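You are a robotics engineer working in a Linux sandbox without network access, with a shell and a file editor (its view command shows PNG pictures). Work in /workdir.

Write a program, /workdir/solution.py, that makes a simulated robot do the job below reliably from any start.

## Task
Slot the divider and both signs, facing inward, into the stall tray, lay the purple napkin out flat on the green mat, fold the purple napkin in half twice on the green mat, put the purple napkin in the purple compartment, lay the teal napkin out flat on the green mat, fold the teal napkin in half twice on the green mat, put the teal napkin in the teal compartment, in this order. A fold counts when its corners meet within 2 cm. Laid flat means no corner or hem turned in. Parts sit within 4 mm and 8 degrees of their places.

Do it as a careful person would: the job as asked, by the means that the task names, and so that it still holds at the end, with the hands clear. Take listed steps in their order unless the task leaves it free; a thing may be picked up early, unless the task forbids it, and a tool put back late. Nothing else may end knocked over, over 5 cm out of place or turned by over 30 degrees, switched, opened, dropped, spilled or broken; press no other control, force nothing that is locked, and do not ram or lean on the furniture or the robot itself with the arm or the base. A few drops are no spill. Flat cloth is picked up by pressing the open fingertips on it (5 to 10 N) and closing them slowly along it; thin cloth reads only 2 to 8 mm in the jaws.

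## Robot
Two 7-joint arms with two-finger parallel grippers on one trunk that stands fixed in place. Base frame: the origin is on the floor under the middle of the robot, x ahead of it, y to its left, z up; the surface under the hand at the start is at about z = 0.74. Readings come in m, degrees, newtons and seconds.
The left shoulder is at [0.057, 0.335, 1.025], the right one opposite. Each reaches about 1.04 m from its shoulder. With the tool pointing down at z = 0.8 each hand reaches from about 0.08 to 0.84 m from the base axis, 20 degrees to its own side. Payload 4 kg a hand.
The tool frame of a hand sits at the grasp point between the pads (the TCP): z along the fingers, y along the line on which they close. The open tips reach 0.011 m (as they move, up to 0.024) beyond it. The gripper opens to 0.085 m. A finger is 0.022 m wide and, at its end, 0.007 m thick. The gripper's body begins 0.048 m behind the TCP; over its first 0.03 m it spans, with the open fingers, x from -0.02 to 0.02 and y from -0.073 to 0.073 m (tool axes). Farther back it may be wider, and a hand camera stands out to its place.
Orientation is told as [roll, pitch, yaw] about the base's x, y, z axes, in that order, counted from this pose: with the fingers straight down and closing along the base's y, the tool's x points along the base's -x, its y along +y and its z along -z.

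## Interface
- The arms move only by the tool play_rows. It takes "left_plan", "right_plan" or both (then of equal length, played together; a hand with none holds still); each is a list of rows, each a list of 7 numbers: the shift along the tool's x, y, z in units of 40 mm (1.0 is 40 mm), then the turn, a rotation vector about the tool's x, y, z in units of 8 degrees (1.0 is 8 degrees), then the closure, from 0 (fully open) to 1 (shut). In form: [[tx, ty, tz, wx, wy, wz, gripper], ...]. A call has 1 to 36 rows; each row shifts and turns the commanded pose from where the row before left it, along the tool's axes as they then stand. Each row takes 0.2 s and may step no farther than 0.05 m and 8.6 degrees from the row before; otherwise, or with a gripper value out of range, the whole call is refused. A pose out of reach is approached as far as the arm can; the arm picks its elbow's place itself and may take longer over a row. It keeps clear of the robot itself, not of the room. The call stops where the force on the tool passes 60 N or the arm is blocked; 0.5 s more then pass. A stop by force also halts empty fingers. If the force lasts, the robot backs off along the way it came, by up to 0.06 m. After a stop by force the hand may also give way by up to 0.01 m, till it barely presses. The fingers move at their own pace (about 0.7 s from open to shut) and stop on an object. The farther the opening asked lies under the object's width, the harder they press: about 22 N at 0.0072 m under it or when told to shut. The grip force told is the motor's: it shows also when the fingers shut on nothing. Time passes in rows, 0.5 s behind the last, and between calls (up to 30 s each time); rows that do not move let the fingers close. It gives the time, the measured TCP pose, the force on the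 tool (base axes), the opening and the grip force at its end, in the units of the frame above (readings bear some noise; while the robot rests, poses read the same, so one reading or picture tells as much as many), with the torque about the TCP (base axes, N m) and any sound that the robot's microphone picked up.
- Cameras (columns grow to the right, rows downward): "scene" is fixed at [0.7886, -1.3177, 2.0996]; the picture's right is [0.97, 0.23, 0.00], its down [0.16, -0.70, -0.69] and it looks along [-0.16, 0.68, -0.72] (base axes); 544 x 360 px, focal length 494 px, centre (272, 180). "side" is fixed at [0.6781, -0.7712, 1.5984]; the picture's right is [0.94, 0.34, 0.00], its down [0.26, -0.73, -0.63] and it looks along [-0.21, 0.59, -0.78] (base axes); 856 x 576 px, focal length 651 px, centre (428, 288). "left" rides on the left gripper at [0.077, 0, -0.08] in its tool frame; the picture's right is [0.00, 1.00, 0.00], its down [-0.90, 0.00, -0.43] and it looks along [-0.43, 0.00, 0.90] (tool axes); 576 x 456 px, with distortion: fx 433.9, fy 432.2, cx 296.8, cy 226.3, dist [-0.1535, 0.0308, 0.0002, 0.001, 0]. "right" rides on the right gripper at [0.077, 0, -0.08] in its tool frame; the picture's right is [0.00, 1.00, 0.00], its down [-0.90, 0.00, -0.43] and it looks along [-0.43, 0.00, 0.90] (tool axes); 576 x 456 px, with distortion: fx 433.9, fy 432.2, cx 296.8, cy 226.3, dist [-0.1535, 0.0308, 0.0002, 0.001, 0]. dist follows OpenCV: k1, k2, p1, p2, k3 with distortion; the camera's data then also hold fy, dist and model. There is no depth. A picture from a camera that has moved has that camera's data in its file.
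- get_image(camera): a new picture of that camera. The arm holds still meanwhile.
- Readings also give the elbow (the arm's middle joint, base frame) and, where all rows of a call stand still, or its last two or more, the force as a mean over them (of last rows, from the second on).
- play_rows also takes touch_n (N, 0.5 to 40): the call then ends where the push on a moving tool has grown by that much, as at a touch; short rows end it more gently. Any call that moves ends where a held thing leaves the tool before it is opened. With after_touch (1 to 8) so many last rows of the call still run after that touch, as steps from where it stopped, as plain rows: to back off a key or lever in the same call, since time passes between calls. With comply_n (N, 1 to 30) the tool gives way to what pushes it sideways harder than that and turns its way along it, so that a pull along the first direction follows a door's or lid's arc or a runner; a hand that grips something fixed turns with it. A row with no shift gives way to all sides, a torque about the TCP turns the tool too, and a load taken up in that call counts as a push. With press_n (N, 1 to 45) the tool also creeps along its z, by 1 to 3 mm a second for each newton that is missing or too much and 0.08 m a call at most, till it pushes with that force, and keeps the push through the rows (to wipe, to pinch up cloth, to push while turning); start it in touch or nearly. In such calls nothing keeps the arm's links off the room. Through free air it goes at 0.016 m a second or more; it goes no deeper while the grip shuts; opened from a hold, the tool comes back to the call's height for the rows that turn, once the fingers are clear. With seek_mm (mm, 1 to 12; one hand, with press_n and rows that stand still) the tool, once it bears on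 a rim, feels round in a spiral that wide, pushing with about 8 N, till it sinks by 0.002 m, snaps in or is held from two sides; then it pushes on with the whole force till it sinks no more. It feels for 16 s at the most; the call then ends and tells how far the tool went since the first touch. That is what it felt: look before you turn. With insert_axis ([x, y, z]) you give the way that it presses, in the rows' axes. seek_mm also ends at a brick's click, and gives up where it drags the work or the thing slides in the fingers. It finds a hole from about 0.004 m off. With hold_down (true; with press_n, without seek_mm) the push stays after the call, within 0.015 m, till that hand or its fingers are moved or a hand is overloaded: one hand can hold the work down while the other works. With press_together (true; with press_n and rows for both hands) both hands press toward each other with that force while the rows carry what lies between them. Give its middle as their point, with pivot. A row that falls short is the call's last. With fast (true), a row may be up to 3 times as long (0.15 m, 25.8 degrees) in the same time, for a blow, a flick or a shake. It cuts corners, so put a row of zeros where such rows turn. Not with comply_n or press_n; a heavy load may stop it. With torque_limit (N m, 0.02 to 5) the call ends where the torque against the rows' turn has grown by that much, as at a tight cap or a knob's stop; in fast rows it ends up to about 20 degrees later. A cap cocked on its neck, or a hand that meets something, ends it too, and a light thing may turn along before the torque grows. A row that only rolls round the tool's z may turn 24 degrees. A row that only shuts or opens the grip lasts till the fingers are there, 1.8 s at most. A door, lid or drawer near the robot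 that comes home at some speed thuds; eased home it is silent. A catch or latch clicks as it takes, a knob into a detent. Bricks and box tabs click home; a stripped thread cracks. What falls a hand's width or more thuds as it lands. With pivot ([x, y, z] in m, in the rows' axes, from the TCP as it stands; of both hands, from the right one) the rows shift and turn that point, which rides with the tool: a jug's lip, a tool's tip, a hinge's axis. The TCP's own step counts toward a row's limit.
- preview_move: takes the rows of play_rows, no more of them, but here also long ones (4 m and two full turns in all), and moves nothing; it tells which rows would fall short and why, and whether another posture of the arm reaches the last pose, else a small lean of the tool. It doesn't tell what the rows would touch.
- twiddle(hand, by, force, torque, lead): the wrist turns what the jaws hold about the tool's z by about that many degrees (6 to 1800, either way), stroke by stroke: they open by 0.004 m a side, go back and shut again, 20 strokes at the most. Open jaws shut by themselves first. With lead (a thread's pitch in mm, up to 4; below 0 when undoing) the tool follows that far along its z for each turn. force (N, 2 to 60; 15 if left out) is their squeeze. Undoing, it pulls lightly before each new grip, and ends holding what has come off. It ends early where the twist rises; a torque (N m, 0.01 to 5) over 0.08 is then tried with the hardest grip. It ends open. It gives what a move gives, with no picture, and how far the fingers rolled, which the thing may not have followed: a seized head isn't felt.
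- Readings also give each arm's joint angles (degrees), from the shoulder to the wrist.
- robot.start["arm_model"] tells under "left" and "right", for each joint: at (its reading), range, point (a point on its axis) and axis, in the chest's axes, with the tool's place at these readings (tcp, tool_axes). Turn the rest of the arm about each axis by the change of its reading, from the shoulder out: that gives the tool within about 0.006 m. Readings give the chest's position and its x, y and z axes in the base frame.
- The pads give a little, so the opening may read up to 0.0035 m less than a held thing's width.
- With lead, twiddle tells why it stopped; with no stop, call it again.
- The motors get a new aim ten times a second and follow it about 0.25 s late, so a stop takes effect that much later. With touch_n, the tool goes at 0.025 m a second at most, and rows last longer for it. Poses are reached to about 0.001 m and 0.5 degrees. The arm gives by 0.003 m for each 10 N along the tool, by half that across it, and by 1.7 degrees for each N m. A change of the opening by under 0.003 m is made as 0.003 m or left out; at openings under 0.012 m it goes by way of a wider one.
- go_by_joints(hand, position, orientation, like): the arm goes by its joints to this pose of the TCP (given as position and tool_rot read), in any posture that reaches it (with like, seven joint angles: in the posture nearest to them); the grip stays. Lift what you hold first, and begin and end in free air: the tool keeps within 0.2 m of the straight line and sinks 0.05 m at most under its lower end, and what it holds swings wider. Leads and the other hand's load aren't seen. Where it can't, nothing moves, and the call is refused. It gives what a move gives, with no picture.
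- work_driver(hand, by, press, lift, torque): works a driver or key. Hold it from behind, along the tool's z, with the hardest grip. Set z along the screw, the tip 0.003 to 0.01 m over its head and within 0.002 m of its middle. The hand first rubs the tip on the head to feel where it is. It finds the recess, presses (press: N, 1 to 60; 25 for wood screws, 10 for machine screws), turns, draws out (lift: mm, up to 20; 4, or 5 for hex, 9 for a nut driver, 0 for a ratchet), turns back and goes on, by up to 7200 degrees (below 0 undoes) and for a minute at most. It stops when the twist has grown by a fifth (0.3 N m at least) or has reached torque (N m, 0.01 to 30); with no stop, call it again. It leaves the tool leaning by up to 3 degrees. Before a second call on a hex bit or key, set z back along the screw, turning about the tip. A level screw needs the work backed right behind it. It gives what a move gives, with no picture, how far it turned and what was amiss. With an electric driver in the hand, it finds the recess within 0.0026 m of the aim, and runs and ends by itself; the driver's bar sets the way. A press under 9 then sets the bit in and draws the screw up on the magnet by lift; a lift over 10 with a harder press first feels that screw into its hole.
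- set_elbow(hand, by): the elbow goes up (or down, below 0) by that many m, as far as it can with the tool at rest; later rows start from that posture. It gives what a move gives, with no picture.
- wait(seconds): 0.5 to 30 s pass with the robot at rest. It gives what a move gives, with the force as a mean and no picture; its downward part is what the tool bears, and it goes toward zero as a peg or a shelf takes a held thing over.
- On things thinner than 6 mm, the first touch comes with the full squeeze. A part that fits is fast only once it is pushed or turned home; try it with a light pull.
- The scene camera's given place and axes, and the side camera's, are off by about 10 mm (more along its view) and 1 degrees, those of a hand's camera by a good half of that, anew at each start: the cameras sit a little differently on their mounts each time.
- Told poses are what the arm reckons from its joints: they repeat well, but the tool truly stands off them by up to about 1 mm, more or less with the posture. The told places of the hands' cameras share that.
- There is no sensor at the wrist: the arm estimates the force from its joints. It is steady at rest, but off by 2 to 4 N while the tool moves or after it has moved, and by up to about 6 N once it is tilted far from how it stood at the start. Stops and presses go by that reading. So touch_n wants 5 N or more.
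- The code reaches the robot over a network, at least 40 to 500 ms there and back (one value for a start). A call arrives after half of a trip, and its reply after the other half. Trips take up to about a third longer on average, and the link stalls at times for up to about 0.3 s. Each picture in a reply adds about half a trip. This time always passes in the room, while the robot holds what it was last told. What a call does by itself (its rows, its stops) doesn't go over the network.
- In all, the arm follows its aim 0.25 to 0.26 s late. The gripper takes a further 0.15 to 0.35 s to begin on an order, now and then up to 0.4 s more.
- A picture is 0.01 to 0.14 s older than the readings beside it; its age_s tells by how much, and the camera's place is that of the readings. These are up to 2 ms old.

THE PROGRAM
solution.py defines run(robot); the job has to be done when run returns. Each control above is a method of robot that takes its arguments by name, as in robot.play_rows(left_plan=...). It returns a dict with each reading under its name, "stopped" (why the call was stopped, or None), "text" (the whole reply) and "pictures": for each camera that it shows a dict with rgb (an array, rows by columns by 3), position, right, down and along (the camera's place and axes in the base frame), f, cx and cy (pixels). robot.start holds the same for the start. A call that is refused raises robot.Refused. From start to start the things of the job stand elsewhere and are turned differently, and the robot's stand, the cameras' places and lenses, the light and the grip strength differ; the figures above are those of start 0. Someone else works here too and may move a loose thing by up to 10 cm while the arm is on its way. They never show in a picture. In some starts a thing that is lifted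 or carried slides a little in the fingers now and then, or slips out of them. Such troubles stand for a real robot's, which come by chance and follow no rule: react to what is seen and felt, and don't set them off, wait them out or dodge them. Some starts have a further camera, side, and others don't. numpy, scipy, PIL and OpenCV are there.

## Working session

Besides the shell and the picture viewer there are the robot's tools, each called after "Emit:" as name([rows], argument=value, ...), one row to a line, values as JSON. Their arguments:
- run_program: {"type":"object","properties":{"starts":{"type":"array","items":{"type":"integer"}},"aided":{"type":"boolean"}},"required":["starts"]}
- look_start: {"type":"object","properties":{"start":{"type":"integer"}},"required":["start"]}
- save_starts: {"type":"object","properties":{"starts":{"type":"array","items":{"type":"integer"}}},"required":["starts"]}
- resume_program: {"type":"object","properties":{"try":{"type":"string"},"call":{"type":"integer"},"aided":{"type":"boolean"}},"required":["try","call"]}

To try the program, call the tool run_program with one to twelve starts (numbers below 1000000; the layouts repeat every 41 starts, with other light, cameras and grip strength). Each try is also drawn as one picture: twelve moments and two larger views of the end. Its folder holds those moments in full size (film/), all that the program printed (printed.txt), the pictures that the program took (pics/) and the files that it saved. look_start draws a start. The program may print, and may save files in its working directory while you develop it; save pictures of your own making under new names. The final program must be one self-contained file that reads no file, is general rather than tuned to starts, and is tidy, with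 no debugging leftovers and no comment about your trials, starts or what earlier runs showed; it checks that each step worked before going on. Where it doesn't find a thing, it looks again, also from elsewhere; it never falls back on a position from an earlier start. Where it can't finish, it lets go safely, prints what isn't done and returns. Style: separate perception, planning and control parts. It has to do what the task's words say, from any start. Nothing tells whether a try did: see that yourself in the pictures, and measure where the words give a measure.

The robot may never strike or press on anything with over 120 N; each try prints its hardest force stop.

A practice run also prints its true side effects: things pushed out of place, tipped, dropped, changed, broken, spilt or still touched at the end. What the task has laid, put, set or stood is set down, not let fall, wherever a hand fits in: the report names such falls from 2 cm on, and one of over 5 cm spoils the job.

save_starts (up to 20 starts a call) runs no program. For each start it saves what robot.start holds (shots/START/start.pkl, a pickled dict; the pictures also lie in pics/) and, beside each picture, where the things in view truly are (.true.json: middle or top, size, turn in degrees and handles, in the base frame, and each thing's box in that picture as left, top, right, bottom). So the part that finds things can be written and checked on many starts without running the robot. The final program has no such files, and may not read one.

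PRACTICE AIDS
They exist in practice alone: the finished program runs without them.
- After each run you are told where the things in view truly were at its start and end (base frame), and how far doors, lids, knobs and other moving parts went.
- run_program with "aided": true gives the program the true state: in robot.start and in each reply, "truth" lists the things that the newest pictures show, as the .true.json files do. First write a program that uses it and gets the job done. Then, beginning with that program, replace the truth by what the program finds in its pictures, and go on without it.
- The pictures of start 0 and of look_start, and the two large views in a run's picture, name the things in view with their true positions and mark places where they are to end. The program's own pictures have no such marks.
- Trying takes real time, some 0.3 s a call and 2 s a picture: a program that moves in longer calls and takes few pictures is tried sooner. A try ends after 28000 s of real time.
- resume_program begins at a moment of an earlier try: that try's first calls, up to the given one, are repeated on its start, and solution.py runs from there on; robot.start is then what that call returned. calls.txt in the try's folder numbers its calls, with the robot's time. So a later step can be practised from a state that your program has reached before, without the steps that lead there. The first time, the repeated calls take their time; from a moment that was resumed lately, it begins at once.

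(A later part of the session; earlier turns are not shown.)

```bash
cd /workdir; cat src/b_see.py
```

```text
# ======================================================================================
# Perception
# ======================================================================================

# Weights on log(R, G, B) that tell a surface from what lies around it.
GREENER = np.array([-1.0, 1.0, 0.0])
BLUER = np.array([-1.0, 0.0, 1.0])
MORE_PURPLE = np.array([0.0, -1.0, 1.0])
BRIGHTER = np.ones(3) / 3
DARK_LEVEL = 15.0


class Picture:
    """One picture with the camera's projection, corrected by the camera's true seat on its mount."""

    def __init__(self, data, mount=np.zeros(6), cast=np.zeros(3)):
        self.rgb = np.asarray(data["rgb"], np.float32)
        self.log = (np.log(self.rgb + DARK_LEVEL) - cast).astype(np.float32)
        self.told_place = np.array(data["position"], float)
        self.told_axes = np.array([data["right"], data["down"], data["along"]], float).T
        self.focal = np.array([data["f"], data.get("fy", data["f"])], float)
        self.centre = np.array([data["cx"], data["cy"]], float)
        self.distortion = np.array(data.get("dist", np.zeros(5)), float)
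        self.clear = np.ones(self.rgb.shape[:2], np.uint8)
        self.set_mount(mount)

    def set_mount(self, mount):
        self.place = self.told_place + self.told_axes @ mount[:3]
        self.axes = self.told_axes @ Rotation.from_rotvec(mount[3:]).as_matrix()

    def hide_fingers(self):
        """Leave out the dark shapes that reach in from the lower border of a hand's picture."""
        value = cv2.GaussianBlur(self.rgb, (0, 0), 1.5).max(axis=2)
        half = len(value) // 2
        dark = (value < 0.42 * np.median(value[:half])).astype(np.uint8)
        dark[:half] = 0
        dark = cv2.morphologyEx(dark, cv2.MORPH_OPEN, np.ones((7, 7), np.uint8))
        _, labels = cv2.connectedComponents(dark)
        fingers = np.isin(labels, labels[-1][labels[-1] > 0]).astype(np.uint8)
        self.clear = 1 - cv2.dilate(fingers, np.ones((45, 71), np.uint8))

    def from_tool(self, points):
        """Base-frame places of points that are given in the tool frame of this camera's hand."""
        sin, cos = np.sin(np.radians(CAMERA_TILT)), np.cos(np.radians(CAMERA_TILT))
        camera_axes = np.array([[0, 1, 0], [-cos, 0, -sin], [-sin, 0, cos]]).T
        return (points - CAMERA_PLACE) @ camera_axes @ self.told_axes.T + self.told_place

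    def project(self, points):
        seen = (points - self.place) @ self.axes
        depth = np.maximum(seen[..., 2], 1e-3)
        x, y = seen[..., 0] / depth, seen[..., 1] / depth
        r2 = np.minimum(x * x + y * y, 1.5)
        k1, k2, p1, p2, k3 = self.distortion
        gain = 1 + r2 * (k1 + r2 * (k2 + r2 * k3))
        bent = np.stack([x * gain + 2 * p1 * x * y + p2 * (r2 + 2 * x * x),
                         y * gain + p1 * (r2 + 2 * y * y) + 2 * p2 * x * y], axis=-1)
        return bent * self.focal + self.centre

    def read(self, pixels, with_fingers=False):
        """Log colours at a grid of pixels, and where they are to be trusted."""
        u, v = pixels[..., 0].astype(np.float32), pixels[..., 1].astype(np.float32)
        clear = np.ones_like(self.clear) if with_fingers else self.clear
        seen = cv2.remap(clear[:-1, :-1], u - 0.5, v - 0.5, cv2.INTER_NEAREST) > 0
        return cv2.remap(self.log, u, v, cv2.INTER_LINEAR, borderMode=cv2.BORDER_REPLICATE), seen


class TopView:
    """A picture redrawn as a map of a level plane: rows run along the place's x, columns along its y."""

    def __init__(self, picture, place, size, cell, z=TABLE):
        self.place, self.cell = place, cell
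        self.xs, self.ys = (np.arange(-round(s / 2 / cell), round(s / 2 / cell) + 1) * cell for s in size)
        x, y = np.meshgrid(self.xs, self.ys, indexing="ij")
        self.points = place.to_base(np.stack([x, y, np.full_like(x, z)], axis=-1))
        self.log, self.seen = picture.read(picture.project(self.points))

    def tints(self):
        """Green over red, blue over green, and brightness."""
        log = cv2.GaussianBlur(self.log, (0, 0), 1.0)
        return log @ GREENER, log @ MORE_PURPLE, log @ BRIGHTER

    def best_match(self, patches, yaws, rim=0.02):
        """Best place and its score (up to 1) for rectangles, each given as (mask, x offset, size)."""
        reach = max(abs(offset) + np.hypot(*size) / 2 for _, offset, size in patches) + 2 * rim
        steps = np.arange(-int(reach / self.cell), int(reach / self.cell) + 1) * self.cell
        grid = np.stack(np.meshgrid(steps, steps, indexing="ij"), axis=-1)
        best = (-np.inf, None)
        for yaw in yaws:
            own = grid @ turn_about_z(yaw)[:2, :2]
            score = 0
            for mask, offset, size in patches:
                beyond = np.max(np.abs(own - [offset, 0]) - np.array(size) / 2, axis=-1)
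                inside = np.clip(0.5 - beyond / self.cell, 0, 1)
                around = (beyond < rim) * (1 - inside)
                kernel = (inside / inside.sum() - 0.5 * around / around.sum()).astype(np.float32)
                field = np.where(self.seen, mask, 0.4).astype(np.float32)
                score = score + cv2.filter2D(field, -1, kernel, borderType=cv2.BORDER_CONSTANT) / len(patches)
            i, j = np.unravel_index(np.argmax(score), score.shape)
            if score[i, j] > best[0]:
                best = (float(score[i, j]), Place(*self.points[i, j, :2], self.place.yaw + yaw))
        return best[1], best[0]


@dataclass
class Marks:
    """Points on the edges or drawn lines of a thing, in its own frame."""
    points: np.ndarray
    along: np.ndarray
    outward: np.ndarray
    weights: np.ndarray

    @staticmethod
    def line(start, end, outward, weights, spacing=0.008):
        start, end = np.array(start, float), np.array(end, float)
        length = np.linalg.norm(end - start)
        points = np.linspace(start, end, int(length / spacing) + 2)
        return Marks(points, *(np.tile(v, (len(points), 1)) for v in ((end - start) / length, outward, weights)))

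    @staticmethod
    def outline(size, z, weights, x=0.0, margin=0.008, spacing=0.008):
        sides = []
        for outward, along, depth, length in ((X, Y, *size), (-X, Y, *size), (Y, X, *size[::-1]), (-Y, X, *size[::-1])):
            middle, half = np.array([x, 0, z]) + outward * depth / 2, along * (length / 2 - margin)
            sides.append(Marks.line(middle - half, middle + half, outward, weights, spacing))
        return Marks.join(sides)

    @staticmethod
    def join(parts):
        return Marks(*(np.concatenate([getattr(p, name) for p in parts])
                       for name in ("points", "along", "outward", "weights")))

    def only(self, keep):
        return Marks(self.points[keep], self.along[keep], self.outward[keep], self.weights[keep])


@dataclass
class Sighting:
    """Where marks were found in a picture, and the direction across them there."""
    picture: Picture
    marks: Marks
    pixels: np.ndarray
    across: np.ndarray
    scale: np.ndarray

    def misfit(self, to_base):
        """Pixels by which the marks, so placed, lie outside of where they were found."""
        return np.sum((self.picture.project(to_base(self.marks.points)) - self.pixels) * self.across, axis=1)


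def sight(picture, marks, to_base, reach, least=0.2, drawn=False, smear=3, with_fingers=False):
    """Search across each mark for the strongest colour step, or for a bright drawn line."""
    pixels = picture.project(to_base(marks.points))
    along = picture.project(to_base(marks.points + 0.001 * marks.along)) - pixels
    along /= np.linalg.norm(along, axis=1, keepdims=True) + 1e-9
    across = along[:, ::-1] * [1, -1]
    scale = np.sum((picture.project(to_base(marks.points + 0.001 * marks.outward)) - pixels) * across, axis=1) / 0.001
    across, scale = across * np.sign(scale)[:, None], np.abs(scale)
    height, width = picture.clear.shape
    keep = np.all((pixels > -40) & (pixels < [width + 40, height + 40]), axis=1) & (scale > 100)
    marks, pixels, along, across, scale = marks.only(keep), pixels[keep], along[keep], across[keep], scale[keep]
    if not keep.any():
        return Sighting(picture, marks, pixels, across, scale)

    flank = 8
    steps = np.arange(-int(2 * reach * scale.max()) - flank - 2, int(2 * reach * scale.max()) + flank + 3) * 0.5
    line = pixels[:, None] + steps[None, :, None] * across[:, None]
    profile, seen = 0, True
    for shift in range(-smear, smear + 1):
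        log, clear = picture.read(line + shift * along[:, None], with_fingers)
        profile, seen = profile + np.einsum("ijk,ik->ij", log, marks.weights) / (2 * smear + 1), seen & clear
    seen = cv2.erode(seen.astype(np.uint8), np.ones((1, 2 * flank + 1), np.uint8), borderValue=0) > 0
    seen &= np.abs(steps) <= reach * scale[:, None] + 0.5
    response = -gaussian_filter1d(profile, 2.0, axis=1, order=2 if drawn else 1, mode="nearest")
    peak = np.clip(np.argmax(np.where(seen, response, -np.inf), axis=1), flank, len(steps) - flank - 1)
    rows = np.arange(len(peak))
    before, top, after = (response[rows, peak + k] for k in (-1, 0, 1))
    inner, outer = profile[rows, peak - flank + 2], profile[rows, peak + flank - 2]
    contrast = profile[rows, peak] - np.maximum(inner, outer) if drawn else inner - outer
    found = seen[rows, peak] & (top >= before) & (top >= after) & (contrast > least)
    offset = steps[peak] + 0.25 * (before - after) / np.minimum(before - 2 * top + after, -1e-9)
    return Sighting(picture, marks.only(found), (pixels + offset[:, None] * across)[found], across[found], scale[found])


def fit_place(picture, marks_at, guess, reaches, least=0.2):
    """Refine a place from edges. Gives it with the share of the marks that bear it out in x and in y."""
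    place = guess
    for reach in reaches:
        marks = marks_at(place)
        found = sight(picture, marks, place.to_base, reach, least)
        start = np.array([place.x, place.y, place.yaw])

        def misfit(v):
            return np.r_[found.misfit(Place(*v).to_base), (v - start) * [30, 30, 0.05]]

        fit = least_squares(misfit, start, loss="cauchy", f_scale=max(0.7, 250 * reach), x_scale=[0.001, 0.001, 0.5])
        place = Place(*fit.x)
    agree = np.abs(found.marks.outward[np.abs(fit.fun[:-3]) < 0.001 * found.scale]).sum(axis=0)
    return place, int(min(agree[:2]))


# ---- The mat, and the hand cameras' calibration on it --------------------------------

MAT_TINT = (0.34, -0.16)
MAT_EDGES = Marks.outline(MAT_SIZE, TABLE, BLUER)
MAT_LINES = Marks.join(
    [Marks.line([i * MAT_GRID, -0.175, TABLE], [i * MAT_GRID, 0.175, TABLE], X, BRIGHTER, 0.051) for i in range(-3, 4)]
    + [Marks.line([-0.125, j * MAT_GRID, TABLE], [0.125, j * MAT_GRID, TABLE], Y, BRIGHTER, 0.051) for j in range(-4, 5)])


def mat_mask(view):
    green, blue, _ = view.tints()
    return (green > 0.14) & (green < 0.55) & (blue < -0.02) & (blue < 0.1 - 0.4 * green)


def find_mat(picture, around, span):
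    view = TopView(picture, around, span, 0.005)
    mat, score = view.best_match([(mat_mask(view), 0.0, MAT_SIZE)], np.arange(-20, 21, 2))
    return mat if score > 0.4 else None


def colour_cast(picture, mat):
    """What has to come off this camera's log colours for the mat to show its usual tint."""
    view = TopView(picture, mat, (0.24, 0.24), 0.004)
    green, blue, _ = (np.median(tint[view.seen]) for tint in view.tints())
    return np.array([MAT_TINT[0] - green, 0.0, blue - MAT_TINT[1]])


def finger_marks(opening):
    """The outline of both open fingertips, in the tool frame."""
    tip, front, lines = FINGER['tip'], FINGER['front'], []
    for side in (-1, 1):
        pad = side * (opening / 2 + FINGER['pad'])
        lines += [Marks.line([front, pad + side * 0.002, tip], [front, pad + side * 0.005, tip], Z, -GREENER, 0.0003),
                  Marks.line([-0.007, pad, tip], [0.007, pad, tip], -side * Y, -GREENER, 0.002),
                  Marks.line([-FINGER['back'], pad, tip - 0.02], [-FINGER['back'], pad, tip - 0.004], -side * Y, -GREENER, 0.002)]
    return Marks.join(lines)


FINGER = dict(tip=0.011, front=0.011, back=0.011, pad=0.0)
DEBUG = {}


def calibrate(turned, close, mat, opening):
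    """A hand camera's seat on its mount, and the mat's place.

    `turned` are pictures of the mat between which only the wrist has turned; `close` shows
    the open fingers in front of the mat.
    """
    def mat_to_base(v):
        lean = Rotation.from_rotvec([v[10], v[11], 0]).as_matrix()
        return lambda points: Place(*v[6:9]).to_base((points - TABLE * Z) @ lean.T + (TABLE + v[9]) * Z)

    prior = np.r_[np.zeros(6), mat.x, mat.y, mat.yaw, np.zeros(3)]
    doubt = np.array([0.01] * 3 + [0.02] * 3 + [1, 1, 100] + [0.0005, 0.001, 0.001])
    values = prior
    for reach in (0.045, 0.02, 0.008, 0.004, 0.003, 0.002):
        on_mat = [sight(p, MAT_EDGES, mat_to_base(values), reach, 0.35) for p in turned]
        on_tool = []
        if reach < 0.005:
            on_mat += [sight(p, MAT_LINES, mat_to_base(values), reach, 0.025, drawn=True, smear=20) for p in turned]
            on_tool = [sight(close, finger_marks(opening), close.from_tool, reach, 0.15, with_fingers=True)]

        def misfit(v):
            for picture in turned + [close]:
                picture.set_mount(v[:6])
            return np.concatenate([s.misfit(mat_to_base(v)) for s in on_mat]
                                  + [s.misfit(close.from_tool) for s in on_tool] + [(v - prior) / doubt])

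        values = least_squares(misfit, values, loss="cauchy", f_scale=max(0.6, 150 * reach),
                               x_scale=np.minimum(doubt, [0.01] * 8 + [1] * 4)).x
    agree = np.abs(misfit(values)) < 1.0
    DEBUG.update(on_tool=on_tool, on_mat=on_mat, values=values, errors=np.abs(misfit(values)))
    if agree.sum() < max(250, 0.7 * len(agree)):
        raise Trouble("the hand camera's pictures of the mat do not agree")
    return values[:6], Place(*values[6:9])


# ---- The tray and the block ----------------------------------------------------------

FELT_WEIGHTS = {"purple": MORE_PURPLE, "teal": BLUER}


def find_tray(picture, around, span):
    view = TopView(picture, around, span, 0.005, TRAY_FLOOR)
    green, blue, _ = view.tints()
    masks = {"purple": (blue > 0.12) & (green < 0), "teal": (green > 0.4) & (green + blue > 0.36)}
    tray, score = view.best_match([(masks[c], FELT_X[c], FELT_SIZE) for c in masks], np.arange(-30, 31, 3), rim=0.012)
    return tray if score > 0.4 else None


def felt_marks(picture, tray, divided):
    """The felts' outlines as this camera sees them: where a wall hides an edge, that wall's upper edge."""
    eye, parts = tray.to_own(picture.place), []
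    near, far, side = TRAY_INSIDE
    for colour, x in FELT_X.items():
        marks = Marks.outline(FELT_SIZE, TRAY_FLOOR, FELT_WEIGHTS[colour], x, margin=0.012, spacing=0.005)
        walls = [(-X, -near, TRAY_RIM), (X, far, TRAY_RIM), (Y, side, TRAY_RIM), (-Y, side, TRAY_RIM)]
        if divided:
            inward = X * np.sign(DIVIDER.seat[0] - x)
            walls.append((inward, inward @ DIVIDER.seat - DIVIDER.size[0] / 2, DIVIDER.seat[2] + DIVIDER.size[2]))
        keep = np.ones(len(marks.points), bool)
        for outward, distance, top in walls:
            crossing = marks.points + (eye - marks.points) * ((top - marks.points[:, 2:]) / (eye[2] - marks.points[:, 2:]))
            hidden = crossing @ outward - distance
            behind = (hidden > 0) & (marks.outward @ outward > 0.5)
            marks.points[behind] = (crossing - hidden[:, None] * outward)[behind]
            keep &= (hidden < -0.003) | (marks.outward @ outward > 0.5)
        parts.append(marks.only(keep))
    return Marks.join(parts)


def fit_tray(picture, guess, divided):
    tray, support = fit_place(picture, lambda p: felt_marks(picture, p, divided), guess, (0.009, 0.004, 0.002), 0.35)
    return tray if support >= 12 else None


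def find_block(picture, around, span):
    view = TopView(picture, around, span, 0.004, BLOCK_TOP)
    green, blue, value = view.tints()
    wood = view.seen & (green < -0.08) & (blue < -0.12)
    if wood.sum() < 100:
        return None
    brown = (green < -0.06) & (blue < 0.08) & (value < np.percentile(value[wood], 70) - 0.3)
    block, score = view.best_match([(brown, 0.0, BLOCK_SIZE)], np.arange(-45, 46, 3), rim=0.015)
    return block if score > 0.4 else None


def block_marks(picture, block):
    """The block's outline against the table: its foot on the sides that face the camera, else its top."""
    marks = Marks.outline(BLOCK_SIZE, BLOCK_TOP, -BRIGHTER, margin=0.004, spacing=0.003)
    facing = np.sum((block.to_own(picture.place) - marks.points) * marks.outward, axis=1) > 0
    marks.points[facing, 2] = TABLE
    return marks


def fit_block(picture, guess):
    block, support = fit_place(picture, lambda p: block_marks(picture, p), guess, (0.008, 0.004, 0.002), 0.25)
    return block if support >= 10 else None


# ---- The napkins ---------------------------------------------------------------------

CLOTH_WEIGHTS = {"purple": MORE_PURPLE + 0.3 * BRIGHTER, "teal": BLUER + 0.5 * BRIGHTER}


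def cloth_mask(view, colour, tray):
    """Where this napkin lies outside the tray, its print included."""
    green, blue, _ = view.tints()
    if colour == "purple":
        mask = (blue > 0.08) & (green < 0.05)
    else:
        mask = (green > 0.12) & (blue + 0.3 * green > MAT_TINT[1] + 0.3 * MAT_TINT[0] + 0.075)
    in_tray = np.all(np.abs(tray.to_own(view.points)[..., :2]) < np.array(TRAY_SIZE) / 2 + 0.01, axis=-1)
    return mask & ~in_tray & view.seen


def find_napkin(picture, colour, tray, around, span):
    view = TopView(picture, around, span, 0.004)
    napkin, score = view.best_match([(cloth_mask(view, colour, tray), 0.0, (NAPKIN, NAPKIN))], np.arange(-44, 45, 2), 0.015)
    return napkin if score > 0.5 else None


def fit_napkin(picture, colour, guess):
    """A flat napkin's place, and how far its hems stray from a square (None where too little is seen)."""
    marks = Marks.outline((NAPKIN, NAPKIN), TABLE, CLOTH_WEIGHTS[colour], spacing=0.005)
    napkin, support = fit_place(picture, lambda _: marks, guess, (0.008, 0.005, 0.004), 0.2)
    hems = sight(picture, marks, napkin.to_base, 0.01, 0.2)
    if support < 15:
        return None, None
    return napkin, float(np.percentile(np.abs(hems.misfit(napkin.to_base) / hems.scale), 90))


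def midline_point(picture, colour, napkin, y):
    """The point halfway between the two hems, at this y of a flat napkin."""
    middle = 0.0
    for side in (-1, 1):
        marks = Marks.line([side * NAPKIN / 2, y - 0.03, TABLE], [side * NAPKIN / 2, y + 0.015, TABLE] , side * X,
                           CLOTH_WEIGHTS[colour], 0.003)
        hem = sight(picture, marks, napkin.to_base, 0.007, 0.2)
        if len(hem.scale) >= 5:
            middle -= side * np.median(hem.misfit(napkin.to_base) / hem.scale) / 2
    return napkin.at(middle, y)


class Packet:
    """The outline of a folded napkin, measured in the frame of `place`."""

    def __init__(self, view, mask):
        mask = cv2.morphologyEx(mask.astype(np.uint8), cv2.MORPH_OPEN, np.ones((5, 5), np.uint8))
        outlines, _ = cv2.findContours(mask, cv2.RETR_EXTERNAL, cv2.CHAIN_APPROX_NONE)
        if not outlines:
            raise Trouble("the napkin is not to be seen")
        self.mask = cv2.drawContours(np.zeros_like(mask), [max(outlines, key=cv2.contourArea)], 0, 1, -1) > 0
        self.view, self.place = view, view.place
        self.area = self.mask.sum() * view.cell ** 2
        self.whole = bool(view.seen[cv2.dilate(self.mask.astype(np.uint8), np.ones((5, 5), np.uint8)) > 0].all())
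        self.middle = view.points[self.mask].mean(axis=0)

    def span_x(self, y, half=0.012):
        """Near and far end of the cloth along the line at this y."""
        return self._span(self.mask.T, self.view.ys, self.view.xs, y, half)

    def span_y(self, x, half=0.012):
        return self._span(self.mask, self.view.xs, self.view.ys, x, half)

    def _span(self, mask, lines, steps, at, half):
        rows = mask[(np.abs(lines - at) <= half) & mask.any(axis=1)]
        if not len(rows):
            raise Trouble("the napkin is not where its outline should be")
        return (float(np.median(steps[rows.argmax(axis=1)])) - self.view.cell / 2,
                float(np.median(steps[::-1][rows[:, ::-1].argmax(axis=1)])) + self.view.cell / 2)


def packet_on_mat(picture, colour, tray, around):
    view = TopView(picture, around, (0.36, 0.44), 0.001, TABLE + 0.001)
    return Packet(view, cloth_mask(view, colour, tray))
```

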